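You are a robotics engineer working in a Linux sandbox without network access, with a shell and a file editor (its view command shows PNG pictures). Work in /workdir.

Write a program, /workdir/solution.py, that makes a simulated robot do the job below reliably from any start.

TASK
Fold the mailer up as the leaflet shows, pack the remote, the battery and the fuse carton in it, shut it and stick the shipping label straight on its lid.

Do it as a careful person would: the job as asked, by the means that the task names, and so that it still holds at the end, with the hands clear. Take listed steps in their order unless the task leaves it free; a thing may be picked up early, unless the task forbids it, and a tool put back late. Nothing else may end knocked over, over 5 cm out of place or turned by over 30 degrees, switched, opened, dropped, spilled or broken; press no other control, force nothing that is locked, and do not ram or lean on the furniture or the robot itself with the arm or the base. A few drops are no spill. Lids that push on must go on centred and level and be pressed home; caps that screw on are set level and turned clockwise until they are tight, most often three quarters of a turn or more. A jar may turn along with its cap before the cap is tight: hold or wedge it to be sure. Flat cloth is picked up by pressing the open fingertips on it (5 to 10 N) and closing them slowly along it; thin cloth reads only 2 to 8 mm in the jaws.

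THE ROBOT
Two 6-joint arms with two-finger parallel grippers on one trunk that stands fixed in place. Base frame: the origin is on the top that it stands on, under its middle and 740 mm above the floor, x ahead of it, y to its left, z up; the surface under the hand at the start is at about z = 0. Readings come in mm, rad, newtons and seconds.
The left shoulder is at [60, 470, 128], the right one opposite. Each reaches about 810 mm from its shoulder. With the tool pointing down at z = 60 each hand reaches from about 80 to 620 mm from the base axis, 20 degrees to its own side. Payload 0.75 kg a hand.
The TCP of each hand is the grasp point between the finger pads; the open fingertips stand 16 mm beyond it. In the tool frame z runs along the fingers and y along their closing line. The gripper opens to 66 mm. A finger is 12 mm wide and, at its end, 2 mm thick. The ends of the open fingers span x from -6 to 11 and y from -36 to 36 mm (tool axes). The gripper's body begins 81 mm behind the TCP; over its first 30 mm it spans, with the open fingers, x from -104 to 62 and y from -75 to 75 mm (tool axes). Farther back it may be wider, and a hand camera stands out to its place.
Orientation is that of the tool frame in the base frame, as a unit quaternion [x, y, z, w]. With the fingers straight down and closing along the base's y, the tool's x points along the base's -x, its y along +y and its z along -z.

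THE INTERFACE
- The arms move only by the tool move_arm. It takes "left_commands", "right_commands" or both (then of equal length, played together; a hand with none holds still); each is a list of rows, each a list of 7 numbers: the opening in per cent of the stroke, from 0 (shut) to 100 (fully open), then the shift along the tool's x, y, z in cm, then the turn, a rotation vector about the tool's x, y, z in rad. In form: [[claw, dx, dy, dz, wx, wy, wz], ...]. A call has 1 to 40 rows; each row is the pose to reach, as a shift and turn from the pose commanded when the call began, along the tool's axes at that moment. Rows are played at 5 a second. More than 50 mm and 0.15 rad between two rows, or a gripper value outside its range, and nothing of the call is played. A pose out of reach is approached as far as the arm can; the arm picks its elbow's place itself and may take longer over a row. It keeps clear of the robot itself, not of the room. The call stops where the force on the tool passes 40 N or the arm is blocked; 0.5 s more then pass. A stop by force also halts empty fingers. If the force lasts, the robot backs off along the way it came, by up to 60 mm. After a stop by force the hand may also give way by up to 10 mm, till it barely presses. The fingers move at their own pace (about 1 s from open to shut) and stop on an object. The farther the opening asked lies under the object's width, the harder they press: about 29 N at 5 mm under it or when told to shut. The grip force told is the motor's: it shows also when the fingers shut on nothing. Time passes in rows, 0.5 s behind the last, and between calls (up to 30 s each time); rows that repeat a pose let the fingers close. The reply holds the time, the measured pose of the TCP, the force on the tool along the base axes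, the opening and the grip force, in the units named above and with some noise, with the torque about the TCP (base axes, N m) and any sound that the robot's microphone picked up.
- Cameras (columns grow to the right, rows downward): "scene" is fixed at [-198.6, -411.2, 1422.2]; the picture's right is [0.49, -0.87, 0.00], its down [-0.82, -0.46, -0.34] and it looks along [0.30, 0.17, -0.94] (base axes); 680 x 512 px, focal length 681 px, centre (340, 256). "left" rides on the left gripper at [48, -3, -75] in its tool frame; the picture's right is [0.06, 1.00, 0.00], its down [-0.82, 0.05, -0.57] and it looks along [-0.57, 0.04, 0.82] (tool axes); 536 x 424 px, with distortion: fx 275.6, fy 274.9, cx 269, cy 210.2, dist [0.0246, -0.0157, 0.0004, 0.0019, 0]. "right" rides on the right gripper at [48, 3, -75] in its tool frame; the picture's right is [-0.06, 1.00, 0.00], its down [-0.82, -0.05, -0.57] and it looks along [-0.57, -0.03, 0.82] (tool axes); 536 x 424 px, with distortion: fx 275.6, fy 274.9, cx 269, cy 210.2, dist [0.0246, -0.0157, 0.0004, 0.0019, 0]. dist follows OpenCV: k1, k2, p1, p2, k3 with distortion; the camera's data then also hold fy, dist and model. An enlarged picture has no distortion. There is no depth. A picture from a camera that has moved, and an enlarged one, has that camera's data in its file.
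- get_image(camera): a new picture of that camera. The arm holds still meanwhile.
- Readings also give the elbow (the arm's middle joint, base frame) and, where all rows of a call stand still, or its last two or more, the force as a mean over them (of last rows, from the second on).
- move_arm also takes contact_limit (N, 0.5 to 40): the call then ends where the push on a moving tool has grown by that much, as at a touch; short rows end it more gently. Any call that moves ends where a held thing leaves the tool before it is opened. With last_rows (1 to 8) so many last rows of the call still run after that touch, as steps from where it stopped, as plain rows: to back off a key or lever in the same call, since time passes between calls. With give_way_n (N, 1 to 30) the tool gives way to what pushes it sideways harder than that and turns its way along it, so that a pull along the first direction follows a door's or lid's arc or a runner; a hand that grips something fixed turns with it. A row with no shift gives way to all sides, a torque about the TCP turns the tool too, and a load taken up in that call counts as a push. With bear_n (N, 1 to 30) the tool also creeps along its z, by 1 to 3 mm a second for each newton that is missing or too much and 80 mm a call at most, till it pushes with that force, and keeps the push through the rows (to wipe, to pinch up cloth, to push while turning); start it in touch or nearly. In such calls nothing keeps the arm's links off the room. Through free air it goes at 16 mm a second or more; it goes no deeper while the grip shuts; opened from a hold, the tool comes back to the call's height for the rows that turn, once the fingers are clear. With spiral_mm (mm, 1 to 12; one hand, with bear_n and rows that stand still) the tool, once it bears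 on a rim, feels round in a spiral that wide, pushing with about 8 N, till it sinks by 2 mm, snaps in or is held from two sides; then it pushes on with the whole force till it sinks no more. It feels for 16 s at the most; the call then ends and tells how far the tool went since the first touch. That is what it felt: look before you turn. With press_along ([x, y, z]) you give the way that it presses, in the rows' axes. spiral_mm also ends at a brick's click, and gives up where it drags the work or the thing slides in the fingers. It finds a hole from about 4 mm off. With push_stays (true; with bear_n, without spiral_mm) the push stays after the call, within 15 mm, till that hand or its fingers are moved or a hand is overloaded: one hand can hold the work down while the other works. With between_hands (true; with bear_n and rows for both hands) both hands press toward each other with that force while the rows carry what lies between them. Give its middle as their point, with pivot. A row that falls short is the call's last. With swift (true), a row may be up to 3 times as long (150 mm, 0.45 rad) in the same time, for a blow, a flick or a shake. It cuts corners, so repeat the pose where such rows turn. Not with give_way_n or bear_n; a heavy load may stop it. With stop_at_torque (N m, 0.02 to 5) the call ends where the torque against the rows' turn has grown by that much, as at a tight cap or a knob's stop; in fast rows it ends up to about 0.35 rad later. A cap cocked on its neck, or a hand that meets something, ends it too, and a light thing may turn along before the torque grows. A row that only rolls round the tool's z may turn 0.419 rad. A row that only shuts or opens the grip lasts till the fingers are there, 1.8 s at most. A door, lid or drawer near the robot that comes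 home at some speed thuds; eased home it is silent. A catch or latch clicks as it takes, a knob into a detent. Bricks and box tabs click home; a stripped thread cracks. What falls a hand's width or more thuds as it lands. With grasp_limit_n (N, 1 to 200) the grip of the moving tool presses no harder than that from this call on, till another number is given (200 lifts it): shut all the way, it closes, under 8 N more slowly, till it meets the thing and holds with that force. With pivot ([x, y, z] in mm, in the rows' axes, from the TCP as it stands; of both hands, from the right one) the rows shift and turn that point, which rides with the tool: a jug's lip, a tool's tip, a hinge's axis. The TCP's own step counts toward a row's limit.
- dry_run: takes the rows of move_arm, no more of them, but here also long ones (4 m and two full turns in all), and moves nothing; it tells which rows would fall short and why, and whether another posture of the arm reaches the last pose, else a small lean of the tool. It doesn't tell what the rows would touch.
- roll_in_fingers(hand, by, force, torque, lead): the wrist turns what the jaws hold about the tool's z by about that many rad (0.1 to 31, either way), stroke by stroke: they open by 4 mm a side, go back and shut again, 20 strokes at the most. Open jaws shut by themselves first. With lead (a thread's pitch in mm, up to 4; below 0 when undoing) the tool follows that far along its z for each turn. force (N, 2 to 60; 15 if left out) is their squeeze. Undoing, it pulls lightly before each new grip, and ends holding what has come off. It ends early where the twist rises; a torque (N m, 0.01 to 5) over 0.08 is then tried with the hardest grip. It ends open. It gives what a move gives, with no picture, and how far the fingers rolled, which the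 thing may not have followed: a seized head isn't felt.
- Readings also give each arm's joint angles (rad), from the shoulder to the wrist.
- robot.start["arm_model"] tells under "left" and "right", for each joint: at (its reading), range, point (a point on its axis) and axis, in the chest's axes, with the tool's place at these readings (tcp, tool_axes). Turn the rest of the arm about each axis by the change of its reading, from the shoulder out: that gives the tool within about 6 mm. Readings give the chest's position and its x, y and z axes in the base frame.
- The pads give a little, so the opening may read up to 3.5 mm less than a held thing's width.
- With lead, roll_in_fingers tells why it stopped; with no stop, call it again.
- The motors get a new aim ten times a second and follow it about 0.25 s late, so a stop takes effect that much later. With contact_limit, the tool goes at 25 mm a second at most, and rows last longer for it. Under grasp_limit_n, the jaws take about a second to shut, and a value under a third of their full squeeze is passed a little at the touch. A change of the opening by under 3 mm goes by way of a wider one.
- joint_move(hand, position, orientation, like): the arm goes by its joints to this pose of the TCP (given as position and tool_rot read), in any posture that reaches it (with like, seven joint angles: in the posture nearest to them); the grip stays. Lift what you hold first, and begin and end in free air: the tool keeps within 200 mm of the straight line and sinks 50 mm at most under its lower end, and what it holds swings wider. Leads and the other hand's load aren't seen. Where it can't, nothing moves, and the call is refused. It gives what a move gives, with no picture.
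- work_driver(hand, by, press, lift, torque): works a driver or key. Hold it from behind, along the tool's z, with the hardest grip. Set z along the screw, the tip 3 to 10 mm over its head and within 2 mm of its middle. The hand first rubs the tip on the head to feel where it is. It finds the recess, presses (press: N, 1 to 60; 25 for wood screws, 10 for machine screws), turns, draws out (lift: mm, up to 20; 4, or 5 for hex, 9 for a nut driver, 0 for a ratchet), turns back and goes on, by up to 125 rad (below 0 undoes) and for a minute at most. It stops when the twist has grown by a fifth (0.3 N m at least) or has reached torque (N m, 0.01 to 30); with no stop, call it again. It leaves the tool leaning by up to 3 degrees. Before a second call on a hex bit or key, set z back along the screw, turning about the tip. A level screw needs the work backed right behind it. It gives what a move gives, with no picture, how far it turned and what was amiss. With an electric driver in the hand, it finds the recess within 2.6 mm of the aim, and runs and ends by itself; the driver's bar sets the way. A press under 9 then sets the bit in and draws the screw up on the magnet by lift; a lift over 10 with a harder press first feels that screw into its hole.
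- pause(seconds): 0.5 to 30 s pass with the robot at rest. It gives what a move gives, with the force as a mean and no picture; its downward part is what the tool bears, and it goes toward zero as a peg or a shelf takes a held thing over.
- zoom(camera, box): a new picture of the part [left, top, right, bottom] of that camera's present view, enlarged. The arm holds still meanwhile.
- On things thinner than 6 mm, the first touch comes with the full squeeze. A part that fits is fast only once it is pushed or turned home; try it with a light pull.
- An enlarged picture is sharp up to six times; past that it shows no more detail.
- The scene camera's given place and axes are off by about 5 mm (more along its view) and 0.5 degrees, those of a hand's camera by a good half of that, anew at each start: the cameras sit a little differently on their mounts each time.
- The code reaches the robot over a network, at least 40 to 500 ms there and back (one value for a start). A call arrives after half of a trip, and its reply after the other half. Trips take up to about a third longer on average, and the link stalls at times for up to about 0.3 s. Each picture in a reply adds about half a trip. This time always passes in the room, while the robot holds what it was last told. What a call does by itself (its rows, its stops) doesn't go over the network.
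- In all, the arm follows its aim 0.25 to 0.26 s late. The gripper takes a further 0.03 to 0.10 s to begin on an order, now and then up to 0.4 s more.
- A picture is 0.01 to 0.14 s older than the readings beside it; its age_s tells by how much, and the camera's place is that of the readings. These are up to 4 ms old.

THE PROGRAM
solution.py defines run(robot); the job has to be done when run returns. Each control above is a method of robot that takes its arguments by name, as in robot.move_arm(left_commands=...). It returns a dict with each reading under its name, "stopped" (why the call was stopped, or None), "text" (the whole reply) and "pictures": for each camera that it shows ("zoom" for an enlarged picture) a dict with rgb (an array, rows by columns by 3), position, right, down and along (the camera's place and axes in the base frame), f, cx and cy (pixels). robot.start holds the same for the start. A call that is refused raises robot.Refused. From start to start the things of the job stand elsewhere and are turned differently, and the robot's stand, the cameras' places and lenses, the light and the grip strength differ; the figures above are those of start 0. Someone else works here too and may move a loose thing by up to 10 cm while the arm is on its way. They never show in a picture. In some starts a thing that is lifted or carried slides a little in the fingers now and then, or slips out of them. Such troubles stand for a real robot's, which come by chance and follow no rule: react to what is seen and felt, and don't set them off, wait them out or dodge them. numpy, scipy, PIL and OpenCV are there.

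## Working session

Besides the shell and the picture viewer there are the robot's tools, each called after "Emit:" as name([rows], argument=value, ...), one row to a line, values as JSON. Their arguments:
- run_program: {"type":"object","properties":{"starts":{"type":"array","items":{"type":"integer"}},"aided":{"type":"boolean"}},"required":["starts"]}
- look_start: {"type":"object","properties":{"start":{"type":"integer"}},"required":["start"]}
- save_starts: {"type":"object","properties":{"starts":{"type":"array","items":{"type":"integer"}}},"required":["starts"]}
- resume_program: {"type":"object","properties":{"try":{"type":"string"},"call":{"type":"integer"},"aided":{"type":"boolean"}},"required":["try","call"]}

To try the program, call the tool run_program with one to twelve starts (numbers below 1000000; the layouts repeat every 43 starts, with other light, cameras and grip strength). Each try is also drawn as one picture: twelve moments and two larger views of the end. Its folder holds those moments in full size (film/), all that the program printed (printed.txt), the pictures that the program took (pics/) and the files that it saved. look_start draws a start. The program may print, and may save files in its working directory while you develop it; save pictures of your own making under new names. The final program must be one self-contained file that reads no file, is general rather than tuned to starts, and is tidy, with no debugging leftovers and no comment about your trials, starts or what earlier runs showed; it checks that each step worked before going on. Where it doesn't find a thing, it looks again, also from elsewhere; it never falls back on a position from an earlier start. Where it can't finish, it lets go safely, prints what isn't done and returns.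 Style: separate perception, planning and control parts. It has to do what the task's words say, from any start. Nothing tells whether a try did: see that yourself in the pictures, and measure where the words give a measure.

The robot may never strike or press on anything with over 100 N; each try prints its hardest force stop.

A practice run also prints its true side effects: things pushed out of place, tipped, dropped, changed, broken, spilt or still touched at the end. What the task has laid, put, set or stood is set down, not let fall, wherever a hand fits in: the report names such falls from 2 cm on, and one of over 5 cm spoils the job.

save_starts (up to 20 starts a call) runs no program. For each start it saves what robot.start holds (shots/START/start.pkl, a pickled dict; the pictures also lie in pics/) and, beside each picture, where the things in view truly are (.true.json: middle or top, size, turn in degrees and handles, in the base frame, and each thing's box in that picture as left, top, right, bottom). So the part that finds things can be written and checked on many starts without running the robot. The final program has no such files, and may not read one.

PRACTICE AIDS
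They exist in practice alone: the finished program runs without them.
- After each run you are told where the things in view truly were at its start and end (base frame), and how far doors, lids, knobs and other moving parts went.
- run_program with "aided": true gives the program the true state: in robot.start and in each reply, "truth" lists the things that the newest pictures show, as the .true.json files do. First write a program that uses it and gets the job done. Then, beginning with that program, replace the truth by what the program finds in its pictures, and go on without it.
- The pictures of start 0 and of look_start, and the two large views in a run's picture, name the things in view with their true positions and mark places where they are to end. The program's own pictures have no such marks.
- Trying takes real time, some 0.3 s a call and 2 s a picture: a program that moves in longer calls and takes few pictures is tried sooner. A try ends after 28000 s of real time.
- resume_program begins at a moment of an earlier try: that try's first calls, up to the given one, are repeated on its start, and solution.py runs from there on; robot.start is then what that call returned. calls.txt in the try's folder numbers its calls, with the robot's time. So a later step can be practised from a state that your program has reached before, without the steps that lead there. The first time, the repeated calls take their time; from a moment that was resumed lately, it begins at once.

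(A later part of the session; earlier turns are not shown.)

Emit:
run_program(starts=[701,703,708,709,712,713,727,728,725,693,688,714])

```text
start 701: the program ran to its end; ended at 969 s after 427 calls; force stops 0; side effects: none; picture: runs/060_start701/film.png
truly, at the start (base frame, mm): mailer middle [183.0, 47.0, 2.0], turned -107.0 degrees; remote middle [447.0, 332.0, 8.0], turned 2.0 degrees; mailer inside top [187.0, 45.0, 3.0], turned -107.0 degrees; battery middle [196.0, 446.0, 8.0], turned -145.0 degrees; fuse carton middle [332.0, 398.0, 8.0], turned 68.0 degrees; shipping label middle [180.0, -285.0, 75.0], turned -124.0 degrees; label feeder middle [216.0, -309.0, 38.0], turned -124.0 degrees; leaflet middle [626.0, -294.0, 133.0], turned -83.0 degrees; mailer left inner wall middle [246.0, 248.0, 2.0], turned to 0.0 degrees (shut 90.0, open 0.0); mailer left wall top middle [235.0, 212.0, 2.0], turned to 0.0 degrees (shut 90.0, open 0.0); mailer left outer wall middle [223.0, 175.0, 2.0], turned to -0.0 degrees (shut 90.0, open 0.0); mailer right lid wing middle [328.0, -118.0, 2.0], turned to 0.0 degrees (shut 90.0, open 0.0); mailer left front ear middle [131.0, 190.0, 2.0], turned to -0.0 degrees (shut 90.0, open 0.0); mailer left back ear middle [309.0, 135.0, 2.0], turned to 0.0 degrees (shut 90.0, open 0.0)
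truly, at the end (base frame, mm): mailer middle [333.0, 43.0, 2.0], turned -84.0 degrees; remote middle [334.0, 96.0, 11.0], turned -85.0 degrees; mailer inside top [337.0, 43.0, 3.0], turned -84.0 degrees; battery middle [339.0, -11.0, 11.0], turned 95.0 degrees; fuse carton middle [333.0, 40.0, 11.0], turned -84.0 degrees; shipping label middle [342.0, 26.0, 72.0], turned -85.0 degrees; mailer right wall top middle [342.0, -52.0, 72.0], turned to 94.6 degrees (shut 90.0, open 0.0); mailer left wall top middle [323.0, 137.0, 72.0], turned to 93.9 degrees (shut 90.0, open 0.0); mailer right outer wall middle [343.0, -55.0, 37.0], turned to 89.6 degrees (shut 90.0, open 0.0); mailer right lid wing middle [350.0, -44.0, 44.0], turned to 89.2 degrees (shut 90.0, open 0.0); mailer right back ear middle [377.0, -49.0, 38.0], turned to 89.5 degrees (shut 90.0, open 0.0); mailer left outer wall middle [323.0, 141.0, 37.0], turned to 89.6 degrees (shut 90.0, open 0.0); mailer right inner wall middle [342.0, -48.0, 37.0], turned to 84.8 degrees (shut 90.0, open 0.0); mailer left lid wing middle [332.0, 128.0, 44.0], turned to 94.7 degrees (shut 90.0, open 0.0); mailer left back ear middle [358.0, 141.0, 38.0], turned to 89.5 degrees (shut 90.0, open 0.0); mailer right front ear middle [308.0, -56.0, 37.0], turned to 89.5 degrees (shut 90.0, open 0.0)
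truly, parts that move: mailer left inner wall turns from 90 (shut) to 0 (open) degrees: 0 at the start, -0.1 to 112.5 on the way, 85.5 at the end; mailer left wall top turns from 90 (shut) to 0 (open) degrees: 0 at the start, 0 to 98.3 on the way, 93.9 at the end; mailer left outer wall turns from 90 (shut) to 0 (open) degrees: -0 at the start, -0 to 90.4 on the way, 89.6 at the end; mailer right lid wing turns from 90 (shut) to 0 (open) degrees: 0 at the start, 0 to 158.9 on the way, 89.2 at the end; mailer left front ear turns from 90 (shut) to 0 (open) degrees: -0 at the start, -18.1 to 147.9 on the way, 89.5 at the end; mailer left back ear turns from 90 (shut) to 0 (open) degrees: 0 at the start, -0.8 to 141.5 on the way, 89.5 at the end; mailer right inner wall turns from 90 (shut) to 0 (open) degrees: 0 at the start, 0 to 101.1 on the way, 84.8 at the end; mailer right wall top turns from 90 (shut) to 0 (open) degrees: 0 at the start, -0.3 to 97.5 on the way, 94.6 at the end

start 703: the program ran to its end; ended at 896 s after 373 calls; force stops 0; side effects: none; picture: runs/060_start703/film.png
truly, at the start (base frame, mm): mailer middle [369.0, -40.0, 2.0], turned -81.0 degrees; remote middle [439.0, 199.0, 8.0], turned 2.0 degrees; mailer inside top [373.0, -40.0, 3.0], turned -81.0 degrees; fuse carton middle [381.0, 391.0, 8.0], turned -3.0 degrees; shipping label middle [271.0, -412.0, 75.0], turned -84.0 degrees; mailer front wall middle [276.0, -55.0, 2.0], turned to 0.0 degrees (shut 90.0, open 0.0); mailer right outer wall middle [391.0, -172.0, 2.0], turned to -0.0 degrees (shut 90.0, open 0.0); mailer right front ear middle [297.0, -175.0, 2.0], turned to -0.0 degrees (shut 90.0, open 0.0); mailer back wall middle [462.0, -25.0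, 2.0], turned to -0.0 degrees (shut 90.0, open 0.0); mailer right wall top middle [397.0, -211.0, 2.0], turned to 0.0 degrees (shut 90.0, open 0.0); mailer right back ear middle [480.0, -145.0, 2.0], turned to 0.0 degrees (shut 90.0, open 0.0); mailer left outer wall middle [347.0, 92.0, 2.0], turned to -0.0 degrees (shut 90.0, open 0.0); mailer left front ear middle [257.0, 64.0, 2.0], turned to -0.0 degrees (shut 90.0, open 0.0); mailer right inner wall middle [403.0, -249.0, 2.0], turned to 0.0 degrees (shut 90.0, open 0.0); mailer left inner wall middle [335.0, 168.0, 2.0], turned to 0.0 degrees (shut 90.0, open 0.0); mailer left wall top middle [341.0, 130.0, 2.0], turned to 0.0 degrees (shut 90.0, open 0.0)
truly, at the end (base frame, mm): mailer middle [285.0, 27.0, 2.0], turned -91.0 degrees; remote middle [292.0, 80.0, 11.0], turned -92.0 degrees; mailer inside top [289.0, 27.0, 3.0], turned -91.0 degrees; shipping label middle [290.0, 9.0, 72.0], turned 92.0 degrees; mailer right wall top middle [284.0, -68.0, 72.0], turned to 94.7 degrees (shut 90.0, open 0.0); mailer left wall top middle [286.0, 122.0, 72.0], turned to 94.5 degrees (shut 90.0, open 0.0); mailer right outer wall middle [284.0, -72.0, 37.0], turned to 89.6 degrees (shut 90.0, open 0.0); mailer right lid wing middle [292.0, -60.0, 43.0], turned to 89.9 degrees (shut 90.0, open 0.0); mailer left outer wall middle [286.0, 126.0, 37.0], turned to 89.6 degrees (shut 90.0, open 0.0); mailer right back ear middle [319.0, -69.0, 38.0], turned to 89.5 degrees (shut 90.0, open 0.0); mailer left lid wing middle [294.0, 112.0, 44.0], turned to 93.2 degrees (shut 90.0, open 0.0); mailer left back ear middle [321.0, 122.0, 38.0], turned to 89.5 degrees (shut 90.0, open 0.0); mailer right inner wall middle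 [284.0, -64.0, 37.0], turned to 84.7 degrees (shut 90.0, open 0.0); mailer left inner wall middle [286.0, 118.0, 37.0], turned to 84.9 degrees (shut 90.0, open 0.0); mailer right front ear middle [250.0, -68.0, 36.0], turned to 89.5 degrees (shut 90.0, open 0.0); mailer left front ear middle [252.0, 123.0, 36.0], turned to 89.5 degrees (shut 90.0, open 0.0)
truly, parts that move: mailer front wall turns from 90 (shut) to 0 (open) degrees: 0 at the start, 0 to 144.6 on the way, 88.4 at the end; mailer right outer wall turns from 90 (shut) to 0 (open) degrees: -0 at the start, -0.9 to 90.4 on the way, 89.6 at the end; mailer right front ear turns from 90 (shut) to 0 (open) degrees: -0 at the start, -22.1 to 145.7 on the way, 89.5 at the end; mailer back wall turns from 90 (shut) to 0 (open) degrees: -0 at the start, -0 to 91.1 on the way, 85.2 at the end; mailer right wall top turns from 90 (shut) to 0 (open) degrees: 0 at the start, -0.3 to 99.6 on the way, 94.7 at the end; mailer right back ear turns from 90 (shut) to 0 (open) degrees: 0 at the start, -11.1 to 142.2 on the way, 89.5 at the end; mailer left outer wall turns from 90 (shut) to 0 (open) degrees: -0 at the start, -0 to 90.4 on the way, 89.6 at the end; mailer left front ear turns from 90 (shut) to 0 (open) degrees: -0 at the start, -22.1 to 145.7 on the way, 89.5 at the end

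start 708: the program ran to its end; ended at 829 s after 375 calls; force stops 0; side effects: none; picture: runs/060_start708/film.png
truly, at the start (base frame, mm): mailer middle [210.0, -2.0, 2.0], turned -121.0 degrees; remote middle [206.0, 402.0, 8.0], turned -139.0 degrees; mailer inside top [213.0, -4.0, 3.0], turned -121.0 degrees; battery middle [418.0, 226.0, 8.0], turned 155.0 degrees; fuse carton middle [468.0, 142.0, 8.0], turned 76.0 degrees; shipping label middle [344.0, -436.0, 75.0], turned -75.0 degrees; mailer back wall middle [291.0, -50.0, 2.0], turned to -0.0 degrees (shut 90.0, open 0.0); mailer lid middle [370.0, -98.0, 2.0], turned to -0.0 degrees (shut 90.0, open 0.0); mailer left back ear middle [352.0, 55.0, 2.0], turned to 0.0 degrees (shut 90.0, open 0.0); mailer right back ear middle [227.0, -154.0, 2.0], turned to 0.0 degrees (shut 90.0, open 0.0); mailer left lid wing middle [429.0, -1.0, 2.0], turned to 0.0 degrees (shut 90.0, open 0.0); mailer right lid wing middle [312.0, -195.0, 2.0], turned to 0.0 degrees (shut 90.0, open 0.0); mailer left outer wall middle [278.0, 113.0, 2.0], turned to -0.0 degrees (shut 90.0, open 0.0); mailer right outer wall middle [141.0, -117.0, 2.0], turned to -0.0 degrees (shut 90.0, open 0.0); mailer front wall middle [129.0, 47.0, 2.0], turned to 0.0 degrees (shut 90.0, open 0.0); mailer tuck flap middle [447.0, -144.0, 2.0], turned to -0.0 degrees (shut 90.0, open 0.0)
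truly, at the end (base frame, mm): mailer middle [325.0, 45.0, 2.0], turned -83.0 degrees; remote middle [325.0, 97.0, 11.0], turned 96.0 degrees; mailer inside top [329.0, 46.0, 3.0], turned -83.0 degrees; battery middle [334.0, -10.0, 11.0], turned 98.0 degrees; fuse carton middle [326.0, 40.0, 11.0], turned 97.0 degrees; shipping label middle [336.0, 33.0, 72.0], turned -83.0 degrees; mailer right wall top middle [337.0, -49.0, 72.0], turned to 93.5 degrees (shut 90.0, open 0.0); mailer left wall top middle [314.0, 140.0, 72.0], turned to 93.7 degrees (shut 90.0, open 0.0); mailer right outer wall middle [337.0, -53.0, 37.0], turned to 89.6 degrees (shut 90.0, open 0.0); mailer right lid wing middle [345.0, -41.0, 43.0], turned to 89.2 degrees (shut 90.0, open 0.0); mailer left outer wall middle [313.0, 143.0, 37.0], turned to 89.6 degrees (shut 90.0, open 0.0); mailer right back ear middle [372.0, -45.0, 38.0], turned to 89.5 degrees (shut 90.0, open 0.0); mailer left lid wing middle [324.0, 131.0, 44.0], turned to 92.8 degrees (shut 90.0, open 0.0); mailer left back ear middle [349.0, 144.0, 38.0], turned to 89.5 degrees (shut 90.0, open 0.0); mailer right inner wall middle [336.0, -46.0, 37.0], turned to 85.9 degrees (shut 90.0, open 0.0); mailer left inner wall middle [314.0, 136.0, 37.0], turned to 85.7 degrees (shut 90.0, open 0.0)
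truly, parts that move: mailer back wall turns from 90 (shut) to 0 (open) degrees: -0 at the start, -0 to 91.1 on the way, 85 at the end; mailer lid turns from 90 (shut) to 0 (open) degrees: -0 at the start, -20.4 to 97.4 on the way, 97.3 at the end; mailer left back ear turns from 90 (shut) to 0 (open) degrees: 0 at the start, -1.1 to 139.5 on the way, 89.5 at the end; mailer right back ear turns from 90 (shut) to 0 (open) degrees: 0 at the start, -11.9 to 140.9 on the way, 89.5 at the end; mailer left lid wing turns from 90 (shut) to 0 (open) degrees: 0 at the start, 0 to 168.8 on the way, 92.8 at the end; mailer right lid wing turns from 90 (shut) to 0 (open) degrees: 0 at the start, 0 to 161 on the way, 89.2 at the end; mailer left outer wall turns from 90 (shut) to 0 (open) degrees: -0 at the start, -0 to 90.4 on the way, 89.6 at the end; mailer right outer wall turns from 90 (shut) to 0 (open) degrees: -0 at the start, -0.4 to 90.4 on the way, 89.6 at the end

start 709: the program ran to its end; ended at 1015 s after 395 calls; force stops 1, the hardest at 40 N; side effects: none; picture: runs/060_start709/film.png
truly, at the start (base frame, mm): mailer middle [170.0, -30.0, 2.0], turned -89.0 degrees; remote middle [435.0, 157.0, 8.0], turned -81.0 degrees; mailer inside top [174.0, -30.0, 3.0], turned -89.0 degrees; battery middle [131.0, 324.0, 8.0], turned 48.0 degrees; fuse carton middle [348.0, 241.0, 8.0], turned 134.0 degrees; shipping label middle [313.0, -395.0, 75.0], turned -114.0 degrees; mailer lid middle [358.0, -26.0, 2.0], turned to -0.0 degrees (shut 90.0, open 0.0); mailer right lid wing middle [360.0, -140.0, 2.0], turned to 0.0 degrees (shut 90.0, open 0.0); mailer back wall middle [265.0, -28.0, 2.0], turned to -0.0 degrees (shut 90.0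, open 0.0); mailer tuck flap middle [447.0, -25.0, 2.0], turned to -0.0 degrees (shut 90.0, open 0.0); mailer right back ear middle [266.0, -150.0, 2.0], turned to 0.0 degrees (shut 90.0, open 0.0); mailer left lid wing middle [356.0, 87.0, 2.0], turned to 0.0 degrees (shut 90.0, open 0.0); mailer left back ear middle [261.0, 93.0, 2.0], turned to 0.0 degrees (shut 90.0, open 0.0); mailer left inner wall middle [166.0, 181.0, 2.0], turned to 0.0 degrees (shut 90.0, open 0.0); mailer left wall top middle [167.0, 143.0, 2.0], turned to 0.0 degrees (shut 90.0, open 0.0); mailer right outer wall middle [173.0, -164.0, 2.0], turned to -0.0 degrees (shut 90.0, open 0.0)
truly, at the end (base frame, mm): mailer middle [327.0, 41.0, 2.0], turned -84.0 degrees; remote middle [327.0, 95.0, 11.0], turned 95.0 degrees; mailer inside top [331.0, 42.0, 3.0], turned -84.0 degrees; battery middle [336.0, -15.0, 11.0], turned -81.0 degrees; fuse carton middle [326.0, 37.0, 11.0], turned -84.0 degrees; shipping label middle [336.0, 25.0, 72.0], turned -84.0 degrees; mailer right wall top middle [337.0, -54.0, 72.0], turned to 94.6 degrees (shut 90.0, open 0.0); mailer left wall top middle [317.0, 136.0, 72.0], turned to 94.5 degrees (shut 90.0, open 0.0); mailer right outer wall middle [337.0, -57.0, 37.0], turned to 89.6 degrees (shut 90.0, open 0.0); mailer right lid wing middle [345.0, -45.0, 43.0], turned to 89.8 degrees (shut 90.0, open 0.0); mailer right back ear middle [372.0, -50.0, 38.0], turned to 89.5 degrees (shut 90.0, open 0.0); mailer left outer wall middle [317.0, 139.0, 37.0], turned to 89.6 degrees (shut 90.0, open 0.0); mailer left lid wing middle [326.0, 127.0, 44.0], turned to 93.0 degrees (shut 90.0, open 0.0); mailer left back ear middle [352.0, 139.0, 38.0], turned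 to 89.5 degrees (shut 90.0, open 0.0); mailer right inner wall middle [336.0, -50.0, 37.0], turned to 84.8 degrees (shut 90.0, open 0.0); mailer left inner wall middle [317.0, 132.0, 37.0], turned to 84.9 degrees (shut 90.0, open 0.0)
truly, parts that move: mailer lid turns from 90 (shut) to 0 (open) degrees: -0 at the start, -44.6 to 97.1 on the way, 97.1 at the end; mailer right lid wing turns from 90 (shut) to 0 (open) degrees: 0 at the start, 0 to 163.1 on the way, 89.8 at the end; mailer back wall turns from 90 (shut) to 0 (open) degrees: -0 at the start, -0 to 91.1 on the way, 85.2 at the end; mailer tuck flap turns from 90 (shut) to 0 (open) degrees: -0 at the start, -16 to 108.5 on the way, 81.9 at the end; mailer right back ear turns from 90 (shut) to 0 (open) degrees: 0 at the start, -11.8 to 139 on the way, 89.5 at the end; mailer left lid wing turns from 90 (shut) to 0 (open) degrees: 0 at the start, 0 to 166.6 on the way, 93 at the end; mailer left back ear turns from 90 (shut) to 0 (open) degrees: 0 at the start, -1 to 139.4 on the way, 89.5 at the end; mailer left inner wall turns from 90 (shut) to 0 (open) degrees: 0 at the start, -0.1 to 107.7 on the way, 84.9 at the end

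start 712: the program ran to its end; ended at 889 s after 410 calls; force stops 0; side effects: none; picture: runs/060_start712/film.png
truly, at the start (base frame, mm): mailer middle [350.0, -23.0, 2.0], turned -80.0 degrees; remote middle [186.0, 235.0, 8.0], turned -10.0 degrees; mailer inside top [354.0, -23.0, 3.0], turned -80.0 degrees; battery middle [253.0, 344.0, 8.0], turned -27.0 degrees; fuse carton middle [456.0, 252.0, 8.0], turned 160.0 degrees; shipping label middle [188.0, -305.0, 75.0], turned -82.0 degrees; mailer right outer wall middle [372.0, -155.0, 2.0], turned to -0.0 degrees (shut 90.0, open 0.0); mailer front wall middle [257.0, -39.0, 2.0], turned to 0.0 degrees (shut 90.0, open 0.0); mailer right front ear middle [278.0, -159.0, 2.0], turned to -0.0 degrees (shut 90.0, open 0.0); mailer left inner wall middle [314.0, 185.0, 2.0], turned to 0.0 degrees (shut 90.0, open 0.0); mailer back wall middle [443.0, -7.0, 2.0], turned to -0.0 degrees (shut 90.0, open 0.0); mailer right wall top middle [379.0, -194.0, 2.0], turned to 0.0 degrees (shut 90.0, open 0.0); mailer right back ear middle [462.0, -127.0, 2.0], turned to 0.0 degrees (shut 90.0, open 0.0); mailer left wall top middle [321.0, 147.0, 2.0], turned to 0.0 degrees (shut 90.0, open 0.0); mailer left outer wall middle [327.0, 109.0, 2.0], turned to -0.0 degrees (shut 90.0, open 0.0); mailer right inner wall middle [385.0, -231.0, 2.0], turned to 0.0 degrees (shut 90.0, open 0.0)
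truly, at the end (base frame, mm): mailer middle [281.0, 30.0, 2.0], turned -91.0 degrees; remote middle [288.0, 81.0, 11.0], turned -91.0 degrees; mailer inside top [285.0, 30.0, 3.0], turned -91.0 degrees; battery middle [280.0, -26.0, 11.0], turned 90.0 degrees; fuse carton middle [281.0, 25.0, 11.0], turned -91.0 degrees; shipping label middle [288.0, 13.0, 72.0], turned 89.0 degrees; mailer left wall top middle [282.0, 126.0, 72.0], turned to 94.6 degrees (shut 90.0, open 0.0); mailer right wall top middle [280.0, -65.0, 72.0], turned to 94.4 degrees (shut 90.0, open 0.0); label feeder middle [231.0, -299.0, 38.0], turned -82.0 degrees; mailer left outer wall middle [282.0, 129.0, 37.0], turned to 89.6 degrees (shut 90.0, open 0.0); mailer left lid wing middle [290.0, 116.0, 44.0], turned to 93.6 degrees (shut 90.0, open 0.0); mailer left back ear middle [317.0, 125.0, 38.0], turned to 89.5 degrees (shut 90.0, open 0.0); mailer right outer wall middle [280.0, -68.0, 37.0], turned to 89.6 degrees (shut 90.0, open 0.0); mailer right lid wing middle [289.0, -57.0, 43.0], turned to 89.2 degrees (shut 90.0, open 0.0); mailer right back ear middle [315.0, -65.0, 38.0], turned to 89.5 degrees (shut 90.0, open 0.0); mailer left inner wall middle [282.0, 122.0, 37.0], turned to 84.8 degrees (shut 90.0, open 0.0)
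truly, parts that move: mailer right outer wall turns from 90 (shut) to 0 (open) degrees: -0 at the start, -2.4 to 90.4 on the way, 89.6 at the end; mailer front wall turns from 90 (shut) to 0 (open) degrees: 0 at the start, 0 to 143.6 on the way, 88.7 at the end; mailer right front ear turns from 90 (shut) to 0 (open) degrees: -0 at the start, -19.6 to 145.9 on the way, 89.5 at the end; mailer left inner wall turns from 90 (shut) to 0 (open) degrees: 0 at the start, -0.1 to 102.9 on the way, 84.8 at the end; mailer back wall turns from 90 (shut) to 0 (open) degrees: -0 at the start, -0 to 91.1 on the way, 85.2 at the end; mailer right wall top turns from 90 (shut) to 0 (open) degrees: 0 at the start, -0.3 to 94.8 on the way, 94.4 at the end; mailer right back ear turns from 90 (shut) to 0 (open) degrees: 0 at the start, -10.8 to 137.9 on the way, 89.5 at the end; mailer left wall top turns from 90 (shut) to 0 (open) degrees: 0 at the start, -0.1 to 98.9 on the way, 94.6 at the end

start 713: the program ran to its end; ended at 913 s after 375 calls; force stops 0; side effects: none; picture: runs/060_start713/film.png
truly, at the start (base frame, mm): mailer middle [196.0, 121.0, 2.0], turned -95.0 degrees; remote middle [418.0, 455.0, 8.0], turned -45.0 degrees; mailer inside top [200.0, 121.0, 3.0], turned -95.0 degrees; battery middle [269.0, 426.0, 8.0], turned -113.0 degrees; fuse carton middle [345.0, 333.0, 8.0], turned 141.0 degrees; shipping label middle [341.0, -280.0, 75.0], turned -118.0 degrees; label feeder middle [378.0, -301.0, 38.0], turned -118.0 degrees; leaflet middle [595.0, -284.0, 133.0], turned -91.0 degrees; mailer left inner wall middle [216.0, 331.0, 2.0], turned to 0.0 degrees (shut 90.0, open 0.0); mailer left wall top middle [212.0,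 293.0, 2.0], turned to 0.0 degrees (shut 90.0, open 0.0); mailer left back ear middle [300.0, 233.0, 2.0], turned to 0.0 degrees (shut 90.0, open 0.0); mailer left outer wall middle [209.0, 255.0, 2.0], turned to -0.0 degrees (shut 90.0, open 0.0); mailer left lid wing middle [393.0, 217.0, 2.0], turned to 0.0 degrees (shut 90.0, open 0.0); mailer left front ear middle [115.0, 251.0, 2.0], turned to -0.0 degrees (shut 90.0, open 0.0); mailer back wall middle [290.0, 112.0, 2.0], turned to -0.0 degrees (shut 90.0, open 0.0); mailer lid middle [383.0, 104.0, 2.0], turned to -0.0 degrees (shut 90.0, open 0.0)
truly, at the end (base frame, mm): mailer middle [325.0, 55.0, 2.0], turned -84.0 degrees; remote middle [324.0, 106.0, 11.0], turned 97.0 degrees; mailer inside top [329.0, 55.0, 3.0], turned -84.0 degrees; battery middle [330.0, -3.0, 11.0], turned 98.0 degrees; fuse carton middle [325.0, 49.0, 11.0], turned -84.0 degrees; shipping label middle [336.0, 38.0, 72.0], turned -84.0 degrees; mailer right wall top middle [334.0, -40.0, 72.0], turned to 92.8 degrees (shut 90.0, open 0.0); mailer left wall top middle [315.0, 149.0, 72.0], turned to 93.8 degrees (shut 90.0, open 0.0); label feeder middle [378.0, -301.0, 38.0], turned -118.0 degrees; mailer right outer wall middle [335.0, -43.0, 37.0], turned to 89.6 degrees (shut 90.0, open 0.0); mailer right lid wing middle [342.0, -31.0, 43.0], turned to 89.2 degrees (shut 90.0, open 0.0); mailer left outer wall middle [315.0, 153.0, 37.0], turned to 89.6 degrees (shut 90.0, open 0.0); mailer right back ear middle [370.0, -36.0, 38.0], turned to 89.5 degrees (shut 90.0, open 0.0); mailer left lid wing middle [325.0, 140.0, 44.0], turned to 94.6 degrees (shut 90.0, open 0.0); mailer left back ear middle [350.0, 153.0, 38.0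], turned to 89.5 degrees (shut 90.0, open 0.0); mailer right inner wall middle [334.0, -36.0, 37.0], turned to 86.6 degrees (shut 90.0, open 0.0)
truly, parts that move: mailer left inner wall turns from 90 (shut) to 0 (open) degrees: 0 at the start, 0 to 100.6 on the way, 85.6 at the end; mailer left wall top turns from 90 (shut) to 0 (open) degrees: 0 at the start, 0 to 98.7 on the way, 93.8 at the end; mailer left back ear turns from 90 (shut) to 0 (open) degrees: 0 at the start, -0.9 to 138.2 on the way, 89.5 at the end; mailer left outer wall turns from 90 (shut) to 0 (open) degrees: -0 at the start, -0 to 90.4 on the way, 89.6 at the end; mailer left lid wing turns from 90 (shut) to 0 (open) degrees: 0 at the start, 0 to 169.9 on the way, 94.6 at the end; mailer left front ear turns from 90 (shut) to 0 (open) degrees: -0 at the start, -19.3 to 150.4 on the way, 89.5 at the end; mailer back wall turns from 90 (shut) to 0 (open) degrees: -0 at the start, -0 to 91.1 on the way, 85.6 at the end; mailer lid turns from 90 (shut) to 0 (open) degrees: -0 at the start, -19.7 to 97.3 on the way, 97.3 at the end

start 727: the program ran to its end; ended at 1000 s after 414 calls; force stops 0; side effects: none; picture: runs/060_start727/film.png
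truly, at the start (base frame, mm): mailer middle [392.0, 59.0, 2.0], turned 98.0 degrees; remote middle [113.0, 279.0, 8.0], turned 117.0 degrees; mailer inside top [388.0, 58.0, 3.0], turned 98.0 degrees; battery middle [229.0, 303.0, 8.0], turned 84.0 degrees; fuse carton middle [229.0, 546.0, 8.0], turned 87.0 degrees; shipping label middle [122.0, -225.0, 75.0], turned -78.0 degrees; mailer back wall middle [298.0, 45.0, 2.0], turned to -0.0 degrees (shut 90.0, open 0.0); mailer lid middle [206.0, 32.0, 2.0], turned to -0.0 degrees (shut 90.0, open 0.0); mailer left back ear middle [317.0, -75.0, 2.0], turned to 0.0 degrees (shut 90.0, open 0.0); mailer left lid wing middle [222.0, -80.0, 2.0], turned to 0.0 degrees (shut 90.0, open 0.0); mailer right back ear middle [282.0, 166.0, 2.0], turned to 0.0 degrees (shut 90.0, open 0.0); mailer left outer wall middle [411.0, -74.0, 2.0], turned to -0.0 degrees (shut 90.0, open 0.0); mailer right lid wing middle [190.0, 144.0, 2.0], turned to 0.0 degrees (shut 90.0, open 0.0); mailer tuck flap middle [118.0, 19.0, 2.0], turned to -0.0 degrees (shut 90.0, open 0.0); mailer left wall top middle [416.0, -112.0, 2.0], turned to 0.0 degrees (shut 90.0, open 0.0); mailer right outer wall middle [373.0, 191.0, 2.0], turned to -0.0 degrees (shut 90.0, open 0.0)
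truly, at the end (base frame, mm): mailer middle [296.0, 116.0, 2.0], turned -78.0 degrees; remote middle [291.0, 169.0, 11.0], turned 101.0 degrees; mailer inside top [300.0, 117.0, 3.0], turned -78.0 degrees; battery middle [310.0, 62.0, 11.0], turned -76.0 degrees; fuse carton middle [298.0, 112.0, 11.0], turned -78.0 degrees; shipping label middle [312.0, 104.0, 72.0], turned -78.0 degrees; mailer left wall top middle [275.0, 209.0, 72.0], turned to 93.3 degrees (shut 90.0, open 0.0); mailer right wall top middle [316.0, 23.0, 72.0], turned to 94.0 degrees (shut 90.0, open 0.0); mailer left outer wall middle [275.0, 212.0, 37.0], turned to 89.6 degrees (shut 90.0, open 0.0); mailer left lid wing middle [286.0, 201.0, 44.0], turned to 93.3 degrees (shut 90.0, open 0.0); mailer left back ear middle [310.0, 217.0, 38.0], turned to 89.5 degrees (shut 90.0, open 0.0); mailer right lid wing middle [322.0, 32.0, 44.0], turned to 89.2 degrees (shut 90.0, open 0.0); mailer right outer wall middle [317.0, 20.0, 37.0], turned to 89.6 degrees (shut 90.0, open 0.0); mailer right back ear middle [350.0, 31.0, 38.0], turned to 89.5 degrees (shut 90.0, open 0.0); mailer left inner wall middle [276.0, 205.0, 37.0], turned to 86.1 degrees (shut 90.0, open 0.0); mailer right inner wall middle [315.0, 27.0, 37.0], turned to 85.5 degrees (shut 90.0, open 0.0)
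truly, parts that move: mailer back wall turns from 90 (shut) to 0 (open) degrees: -0 at the start, -0 to 91.1 on the way, 85.4 at the end; mailer lid turns from 90 (shut) to 0 (open) degrees: -0 at the start, -44.7 to 97.1 on the way, 96.9 at the end; mailer left back ear turns from 90 (shut) to 0 (open) degrees: 0 at the start, -1 to 140.1 on the way, 89.5 at the end; mailer left lid wing turns from 90 (shut) to 0 (open) degrees: 0 at the start, 0 to 168.1 on the way, 93.3 at the end; mailer right back ear turns from 90 (shut) to 0 (open) degrees: 0 at the start, -12.1 to 140.8 on the way, 89.5 at the end; mailer left outer wall turns from 90 (shut) to 0 (open) degrees: -0 at the start, -0 to 90.4 on the way, 89.6 at the end; mailer right lid wing turns from 90 (shut) to 0 (open) degrees: 0 at the start, 0 to 161.3 on the way, 89.2 at the end; mailer tuck flap turns from 90 (shut) to 0 (open) degrees: -0 at the start, -22.8 to 107.1 on the way, 82.1 at the end

start 728: the program ran to its end; ended at 983 s after 446 calls; force stops 0; side effects: none; picture: runs/060_start728/film.png
truly, at the start (base frame, mm): mailer middle [256.0, 51.0, 2.0], turned -76.0 degrees; remote middle [390.0, 364.0, 8.0], turned -70.0 degrees; mailer inside top [260.0, 52.0, 3.0], turned -76.0 degrees; battery middle [114.0, 325.0, 8.0], turned 29.0 degrees; fuse carton middle [259.0, 515.0, 8.0], turned 90.0 degrees; shipping label middle [247.0, -270.0, 75.0], turned -121.0 degrees; mailer right outer wall middle [289.0, -79.0, 2.0], turned to -0.0 degrees (shut 90.0, open 0.0); mailer right back ear middle [376.0, -44.0, 2.0], turned to 0.0 degrees (shut 90.0, open 0.0); mailer back wall middle [348.0, 74.0, 2.0], turned to -0.0 degrees (shut 90.0, open 0.0); mailer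 right wall top middle [298.0, -117.0, 2.0], turned to 0.0 degrees (shut 90.0, open 0.0); mailer right front ear middle [195.0, -89.0, 2.0], turned to -0.0 degrees (shut 90.0, open 0.0); mailer front wall middle [165.0, 28.0, 2.0], turned to 0.0 degrees (shut 90.0, open 0.0); mailer right inner wall middle [307.0, -154.0, 2.0], turned to 0.0 degrees (shut 90.0, open 0.0); mailer right lid wing middle [465.0, -14.0, 2.0], turned to 0.0 degrees (shut 90.0, open 0.0); mailer lid middle [438.0, 96.0, 2.0], turned to -0.0 degrees (shut 90.0, open 0.0); mailer left outer wall middle [224.0, 181.0, 2.0], turned to -0.0 degrees (shut 90.0, open 0.0)
truly, at the end (base frame, mm): mailer middle [246.0, 44.0, 2.0], turned -98.0 degrees; remote middle [260.0, 98.0, 11.0], turned 81.0 degrees; mailer inside top [249.0, 44.0, 3.0], turned -98.0 degrees; battery middle [239.0, -12.0, 11.0], turned -97.0 degrees; fuse carton middle [246.0, 41.0, 11.0], turned -98.0 degrees; shipping label middle [252.0, 29.0, 72.0], turned -98.0 degrees; mailer left wall top middle [259.0, 139.0, 72.0], turned to 92.1 degrees (shut 90.0, open 0.0); mailer right wall top middle [232.0, -50.0, 72.0], turned to 94.3 degrees (shut 90.0, open 0.0); label feeder middle [283.0, -293.0, 38.0], turned -121.0 degrees; mailer left outer wall middle [260.0, 142.0, 37.0], turned to 89.6 degrees (shut 90.0, open 0.0); mailer right lid wing middle [242.0, -43.0, 43.0], turned to 89.2 degrees (shut 90.0, open 0.0); mailer right outer wall middle [231.0, -53.0, 37.0], turned to 89.6 degrees (shut 90.0, open 0.0); mailer left lid wing middle [266.0, 127.0, 44.0], turned to 95.2 degrees (shut 90.0, open 0.0); mailer left back ear middle [294.0, 134.0, 38.0], turned to 89.5 degrees (shut 90.0, open 0.0); mailer right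 back ear middle [267.0, -55.0, 38.0], turned to 89.5 degrees (shut 90.0, open 0.0); mailer left inner wall middle [259.0, 135.0, 37.0], turned to 87.3 degrees (shut 90.0, open 0.0)
truly, parts that move: mailer right outer wall turns from 90 (shut) to 0 (open) degrees: -0 at the start, -0.4 to 90.4 on the way, 89.6 at the end; mailer right back ear turns from 90 (shut) to 0 (open) degrees: 0 at the start, -9.8 to 140 on the way, 89.5 at the end; mailer back wall turns from 90 (shut) to 0 (open) degrees: -0 at the start, -0 to 91.1 on the way, 85.2 at the end; mailer right wall top turns from 90 (shut) to 0 (open) degrees: 0 at the start, -0.7 to 98.9 on the way, 94.3 at the end; mailer right front ear turns from 90 (shut) to 0 (open) degrees: -0 at the start, -21.7 to 147.8 on the way, 89.5 at the end; mailer front wall turns from 90 (shut) to 0 (open) degrees: 0 at the start, 0 to 144.4 on the way, 88.6 at the end; mailer right inner wall turns from 90 (shut) to 0 (open) degrees: 0 at the start, -0.6 to 109.9 on the way, 85.1 at the end; mailer right lid wing turns from 90 (shut) to 0 (open) degrees: 0 at the start, 0 to 161.1 on the way, 89.2 at the end

start 725: the program ran to its end; ended at 1390 s after 556 calls; force stops 0; side effects: none; picture: runs/060_start725/film.png
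truly, at the start (base frame, mm): mailer middle [179.0, -173.0, 2.0], turned 144.0 degrees; remote middle [497.0, -215.0, 8.0], turned 28.0 degrees; mailer inside top [176.0, -177.0, 3.0], turned 144.0 degrees; battery middle [500.0, -485.0, 8.0], turned -133.0 degrees; fuse carton middle [302.0, -454.0, 8.0], turned 156.0 degrees; shipping label middle [39.0, 200.0, 75.0], turned 140.0 degrees; mailer left inner wall middle [349.0, -298.0, 2.0], turned to 0.0 degrees (shut 90.0, open 0.0); mailer left wall top middle [318.0, -275.0, 2.0], turned to 0.0 degrees (shut 90.0, open 0.0); mailer left back ear middle [222.0, -320.0, 2.0], turned to 0.0 degrees (shut 90.0, open 0.0); mailer left lid wing middle [160.0, -392.0, 2.0], turned to 0.0 degrees (shut 90.0, open 0.0); mailer left outer wall middle [287.0, -252.0, 2.0], turned to -0.0 degrees (shut 90.0, open 0.0); mailer left front ear middle [332.0, -170.0, 2.0], turned to -0.0 degrees (shut 90.0, open 0.0)
truly, at the end (base frame, mm): mailer middle [254.0, -68.0, 2.0], turned -90.0 degrees; remote middle [261.0, -17.0, 11.0], turned -90.0 degrees; mailer inside top [258.0, -68.0, 3.0], turned -90.0 degrees; battery middle [252.0, -123.0, 11.0], turned 90.0 degrees; fuse carton middle [257.0, -71.0, 11.0], turned 90.0 degrees; shipping label middle [260.0, -84.0, 72.0], turned -90.0 degrees; mailer right wall top middle [255.0, -164.0, 73.0], turned to 81.9 degrees (shut 90.0, open 0.0); mailer left wall top middle [254.0, 27.0, 72.0], turned to 92.4 degrees (shut 90.0, open 0.0); mailer right outer wall middle [255.0, -167.0, 37.0], turned to 89.6 degrees (shut 90.0, open 0.0); mailer right lid wing middle [264.0, -156.0, 43.0], turned to 89.2 degrees (shut 90.0, open 0.0); mailer left outer wall middle [254.0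, 30.0, 37.0], turned to 89.6 degrees (shut 90.0, open 0.0); mailer left lid wing middle [263.0, 17.0, 44.0], turned to 94.3 degrees (shut 90.0, open 0.0); mailer left back ear middle [290.0, 27.0, 38.0], turned to 89.5 degrees (shut 90.0, open 0.0); mailer right back ear middle [290.0, -163.0, 38.0], turned to 89.5 degrees (shut 90.0, open 0.0); mailer right inner wall middle [255.0, -160.0, 39.0], turned to 97.5 degrees (shut 90.0, open 0.0); mailer left inner wall middle [254.0, 23.0, 37.0], turned to 87.0 degrees (shut 90.0, open 0.0)
truly, parts that move: mailer left inner wall turns from 90 (shut) to 0 (open) degrees: 0 at the start, 0 to 106.5 on the way, 87 at the end; mailer left wall top turns from 90 (shut) to 0 (open) degrees: 0 at the start, -0.4 to 94.1 on the way, 92.4 at the end; mailer left back ear turns from 90 (shut) to 0 (open) degrees: 0 at the start, -9.3 to 137.6 on the way, 89.5 at the end; mailer left lid wing turns from 90 (shut) to 0 (open) degrees: 0 at the start, 0 to 169 on the way, 94.3 at the end; mailer left outer wall turns from 90 (shut) to 0 (open) degrees: -0 at the start, -0.6 to 90.4 on the way, 89.6 at the end; mailer left front ear turns from 90 (shut) to 0 (open) degrees: -0 at the start, -16.3 to 144.5 on the way, 89.5 at the end; mailer back wall turns from 90 (shut) to 0 (open) degrees: -0 at the start, -0 to 91.1 on the way, 84.7 at the end; mailer lid turns from 90 (shut) to 0 (open) degrees: -0 at the start, -20.3 to 97.7 on the way, 97.7 at the end

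start 693: the program ran to its end; ended at 1204 s after 488 calls; force stops 2, the hardest at 40 N; side effects: none; picture: runs/060_start693/film.png
truly, at the start (base frame, mm): mailer middle [178.0, -126.0, 2.0], turned 152.0 degrees; remote middle [367.0, -450.0, 8.0], turned 20.0 degrees; mailer inside top [176.0, -130.0, 3.0], turned 152.0 degrees; battery middle [232.0, -427.0, 8.0], turned -34.0 degrees; fuse carton middle [633.0, -272.0, 8.0], turned 61.0 degrees; shipping label middle [38.0, 272.0, 75.0], turned 166.0 degrees; mailer left lid wing middle [189.0, -345.0, 2.0], turned to 0.0 degrees (shut 90.0, open 0.0); mailer left back ear middle [241.0, -266.0, 2.0], turned to 0.0 degrees (shut 90.0, open 0.0); mailer left inner wall middle [364.0, -226.0, 2.0], turned to 0.0 degrees (shut 90.0, open 0.0); mailer left wall top middle [330.0, -208.0, 2.0], turned to 0.0 degrees (shut 90.0, open 0.0); mailer left outer wall middle [296.0, -190.0, 2.0], turned to -0.0 degrees (shut 90.0, open 0.0); mailer lid middle [89.0, -292.0, 2.0], turned to -0.0 degrees (shut 90.0, open 0.0); mailer back wall middle [133.0, -210.0, 2.0], turned to -0.0 degrees (shut 90.0, open 0.0); mailer tuck flap middle [47.0, -370.0, 2.0], turned to -0.0 degrees (shut 90.0, open 0.0); mailer left front ear middle [329.0, -102.0, 2.0], turned to -0.0 degrees (shut 90.0, open 0.0); mailer right lid wing middle [-11.0, -238.0, 2.0], turned to 0.0 degrees (shut 90.0, open 0.0)
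truly, at the end (base frame, mm): mailer middle [280.0, -57.0, 2.0], turned -97.0 degrees; remote middle [293.0, -3.0, 11.0], turned -97.0 degrees; mailer inside top [284.0, -58.0, 3.0], turned -97.0 degrees; battery middle [273.0, -113.0, 11.0], turned 83.0 degrees; fuse carton middle [282.0, -60.0, 11.0], turned 83.0 degrees; shipping label middle [286.0, -74.0, 72.0], turned -98.0 degrees; mailer right wall top middle [268.0, -152.0, 72.0], turned to 93.6 degrees (shut 90.0, open 0.0); mailer left wall top middle [291.0, 37.0, 72.0], turned to 93.0 degrees (shut 90.0, open 0.0); mailer right outer wall middle [268.0, -155.0, 37.0], turned to 89.6 degrees (shut 90.0, open 0.0); mailer right lid wing middle [278.0, -145.0, 43.0], turned to 89.2 degrees (shut 90.0, open 0.0); mailer left outer wall middle [291.0, 41.0, 37.0], turned to 89.6 degrees (shut 90.0, open 0.0); mailer right back ear middle [304.0, -156.0, 38.0], turned to 89.5 degrees (shut 90.0, open 0.0); mailer left lid wing middle [298.0, 26.0, 44.0], turned to 94.0 degrees (shut 90.0, open 0.0); mailer left back ear middle [326.0, 33.0, 38.0], turned to 89.5 degrees (shut 90.0, open 0.0); mailer right inner wall middle [269.0, -148.0, 37.0], turned to 85.9 degrees (shut 90.0, open 0.0); mailer left inner wall middle [290.0, 34.0, 37.0], turned to 86.4 degrees (shut 90.0, open 0.0)
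truly, parts that move: mailer left lid wing turns from 90 (shut) to 0 (open) degrees: 0 at the start, 0 to 169.4 on the way, 94 at the end; mailer left back ear turns from 90 (shut) to 0 (open) degrees: 0 at the start, -6.8 to 137.4 on the way, 89.5 at the end; mailer left inner wall turns from 90 (shut) to 0 (open) degrees: 0 at the start, 0 to 109.2 on the way, 86.4 at the end; mailer left wall top turns from 90 (shut) to 0 (open) degrees: 0 at the start, -0.4 to 99.5 on the way, 93 at the end; mailer left outer wall turns from 90 (shut) to 0 (open) degrees: -0 at the start, -0.1 to 90.4 on the way, 89.6 at the end; mailer lid turns from 90 (shut) to 0 (open) degrees: -0 at the start, -21.5 to 97.5 on the way, 97.5 at the end; mailer back wall turns from 90 (shut) to 0 (open) degrees: -0 at the start, -0 to 91.1 on the way, 85 at the end; mailer tuck flap turns from 90 (shut) to 0 (open) degrees: -0 at the start, -2 to 106.8 on the way, 81.5 at the end

start 688: the program ran to its end; ended at 963 s after 395 calls; force stops 0; side effects: none; picture: runs/060_start688/film.png
truly, at the start (base frame, mm): mailer middle [290.0, -92.0, 2.0], turned 45.0 degrees; remote middle [264.0, 201.0, 8.0], turned -106.0 degrees; mailer inside top [287.0, -89.0, 3.0], turned 45.0 degrees; battery middle [27.0, 209.0, 8.0], turned 26.0 degrees; fuse carton middle [316.0, 294.0, 8.0], turned 125.0 degrees; shipping label middle [232.0, -466.0, 75.0], turned -107.0 degrees; mailer front wall middle [357.0, -158.0, 2.0], turned to 0.0 degrees (shut 90.0, open 0.0); mailer right back ear middle [309.0, 60.0, 2.0], turned to 0.0 degrees (shut 90.0, open 0.0); mailer right lid wing middle [236.0, 121.0, 2.0], turned to 0.0 degrees (shut 90.0, open 0.0); mailer left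 front ear middle [271.0, -243.0, 2.0], turned to -0.0 degrees (shut 90.0, open 0.0); mailer right wall top middle [411.0, 32.0, 2.0], turned to 0.0 degrees (shut 90.0, open 0.0); mailer right inner wall middle [438.0, 59.0, 2.0], turned to 0.0 degrees (shut 90.0, open 0.0); mailer right outer wall middle [384.0, 4.0, 2.0], turned to -0.0 degrees (shut 90.0, open 0.0); mailer left outer wall middle [196.0, -187.0, 2.0], turned to -0.0 degrees (shut 90.0, open 0.0); mailer right front ear middle [442.0, -71.0, 2.0], turned to -0.0 degrees (shut 90.0, open 0.0); mailer back wall middle [223.0, -25.0, 2.0], turned to -0.0 degrees (shut 90.0, open 0.0)
truly, at the end (base frame, mm): mailer middle [291.0, 28.0, 2.0], turned -92.0 degrees; remote middle [299.0, 77.0, 11.0], turned -92.0 degrees; mailer inside top [295.0, 28.0, 3.0], turned -92.0 degrees; battery middle [292.0, -32.0, 11.0], turned -92.0 degrees; fuse carton middle [292.0, 20.0, 11.0], turned -93.0 degrees; shipping label middle [299.0, 10.0, 72.0], turned 88.0 degrees; mailer left wall top middle [294.0, 123.0, 72.0], turned to 93.4 degrees (shut 90.0, open 0.0); mailer right wall top middle [287.0, -67.0, 72.0], turned to 92.8 degrees (shut 90.0, open 0.0); mailer left outer wall middle [294.0, 127.0, 37.0], turned to 89.6 degrees (shut 90.0, open 0.0); mailer left lid wing middle [303.0, 113.0, 44.0], turned to 93.8 degrees (shut 90.0, open 0.0); mailer left back ear middle [330.0, 122.0, 38.0], turned to 89.5 degrees (shut 90.0, open 0.0); mailer right lid wing middle [297.0, -59.0, 43.0], turned to 89.2 degrees (shut 90.0, open 0.0); mailer right outer wall middle [287.0, -70.0, 37.0], turned to 89.6 degrees (shut 90.0, open 0.0); mailer right back ear middle [323.0, -68.0, 38.0], turned to 89.5 degrees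 (shut 90.0, open 0.0); mailer left inner wall middle [294.0, 120.0, 37.0], turned to 86.0 degrees (shut 90.0, open 0.0); mailer right inner wall middle [287.0, -63.0, 37.0], turned to 86.6 degrees (shut 90.0, open 0.0)
truly, parts that move: mailer front wall turns from 90 (shut) to 0 (open) degrees: 0 at the start, 0 to 144 on the way, 89 at the end; mailer right back ear turns from 90 (shut) to 0 (open) degrees: 0 at the start, -11.9 to 138.9 on the way, 89.5 at the end; mailer right lid wing turns from 90 (shut) to 0 (open) degrees: 0 at the start, 0 to 160.7 on the way, 89.2 at the end; mailer left front ear turns from 90 (shut) to 0 (open) degrees: -0 at the start, -20.6 to 146.7 on the way, 89.5 at the end; mailer right wall top turns from 90 (shut) to 0 (open) degrees: 0 at the start, -0.3 to 98 on the way, 92.8 at the end; mailer right inner wall turns from 90 (shut) to 0 (open) degrees: 0 at the start, 0 to 109.1 on the way, 86.6 at the end; mailer right outer wall turns from 90 (shut) to 0 (open) degrees: -0 at the start, -1 to 90.4 on the way, 89.6 at the end; mailer left outer wall turns from 90 (shut) to 0 (open) degrees: -0 at the start, -0 to 90.4 on the way, 89.6 at the end

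start 714: the program ran to its end; ended at 1068 s after 432 calls; force stops 0; side effects: none; picture: runs/060_start714/film.png
truly, at the start (base frame, mm): mailer middle [433.0, -3.0, 2.0], turned 31.0 degrees; remote middle [131.0, 338.0, 8.0], turned -74.0 degrees; mailer inside top [431.0, 0.0, 3.0], turned 31.0 degrees; battery middle [94.0, 125.0, 8.0], turned -141.0 degrees; fuse carton middle [252.0, 371.0, 8.0], turned 65.0 degrees; shipping label middle [120.0, -314.0, 75.0], turned -67.0 degrees; mailer left outer wall middle [317.0, -71.0, 2.0], turned to -0.0 degrees (shut 90.0, open 0.0); mailer left back ear middle [281.0, 15.0, 2.0], turned to 0.0 degrees (shut 90.0, open 0.0); mailer left wall top middle [284.0, -91.0, 2.0], turned to 0.0 degrees (shut 90.0, open 0.0); mailer left front ear middle [376.0, -145.0, 2.0], turned to -0.0 degrees (shut 90.0, open 0.0); mailer back wall middle [384.0, 78.0, 2.0], turned to -0.0 degrees (shut 90.0, open 0.0); mailer left inner wall middle [251.0, -111.0, 2.0], turned to 0.0 degrees (shut 90.0, open 0.0); mailer front wall middle [481.0, -84.0, 2.0], turned to 0.0 degrees (shut 90.0, open 0.0); mailer left lid wing middle [239.0, 101.0, 2.0], turned to 0.0 degrees (shut 90.0, open 0.0); mailer lid middle [337.0, 158.0, 2.0], turned to -0.0 degrees (shut 90.0, open 0.0); mailer right outer wall middle [548.0, 65.0, 2.0], turned to -0.0 degrees (shut 90.0, open 0.0)
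truly, at the end (base frame, mm): mailer middle [271.0, 45.0, 2.0], turned -98.0 degrees; remote middle [285.0, 95.0, 11.0], turned 82.0 degrees; mailer inside top [275.0, 45.0, 3.0], turned -98.0 degrees; battery middle [267.0, -11.0, 11.0], turned -97.0 degrees; fuse carton middle [271.0, 40.0, 11.0], turned -98.0 degrees; shipping label middle [278.0, 30.0, 72.0], turned 82.0 degrees; mailer right wall top middle [259.0, -49.0, 72.0], turned to 94.2 degrees (shut 90.0, open 0.0); mailer left wall top middle [284.0, 140.0, 73.0], turned to 90.3 degrees (shut 90.0, open 0.0); mailer right lid wing middle [268.0, -42.0, 43.0], turned to 89.2 degrees (shut 90.0, open 0.0); mailer right outer wall middle [258.0, -52.0, 37.0], turned to 89.6 degrees (shut 90.0, open 0.0); mailer left outer wall middle [285.0, 143.0, 37.0], turned to 89.6 degrees (shut 90.0, open 0.0); mailer right back ear middle [294.0, -54.0, 38.0], turned to 89.5 degrees (shut 90.0, open 0.0); mailer left lid wing middle [291.0, 128.0, 44.0], turned to 94.4 degrees (shut 90.0, open 0.0); mailer left back ear middle [319.0, 135.0, 38.0], turned to 89.5 degrees (shut 90.0, open 0.0); mailer right inner wall middle [259.0, -45.0, 37.0], turned to 85.2 degrees (shut 90.0, open 0.0); mailer left inner wall middle [284.0, 136.0, 38.0], turned to 89.1 degrees (shut 90.0, open 0.0)
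truly, parts that move: mailer left outer wall turns from 90 (shut) to 0 (open) degrees: -0 at the start, -0 to 90.4 on the way, 89.6 at the end; mailer left back ear turns from 90 (shut) to 0 (open) degrees: 0 at the start, -1 to 140.7 on the way, 89.5 at the end; mailer left wall top turns from 90 (shut) to 0 (open) degrees: 0 at the start, 0 to 92.3 on the way, 90.3 at the end; mailer left front ear turns from 90 (shut) to 0 (open) degrees: -0 at the start, -18 to 148.3 on the way, 89.5 at the end; mailer back wall turns from 90 (shut) to 0 (open) degrees: -0 at the start, -0 to 91.1 on the way, 85.2 at the end; mailer left inner wall turns from 90 (shut) to 0 (open) degrees: 0 at the start, 0 to 104 on the way, 89.1 at the end; mailer front wall turns from 90 (shut) to 0 (open) degrees: 0 at the start, -0.3 to 143 on the way, 88.1 at the end; mailer left lid wing turns from 90 (shut) to 0 (open) degrees: 0 at the start, 0 to 170.6 on the way, 94.4 at the end
```

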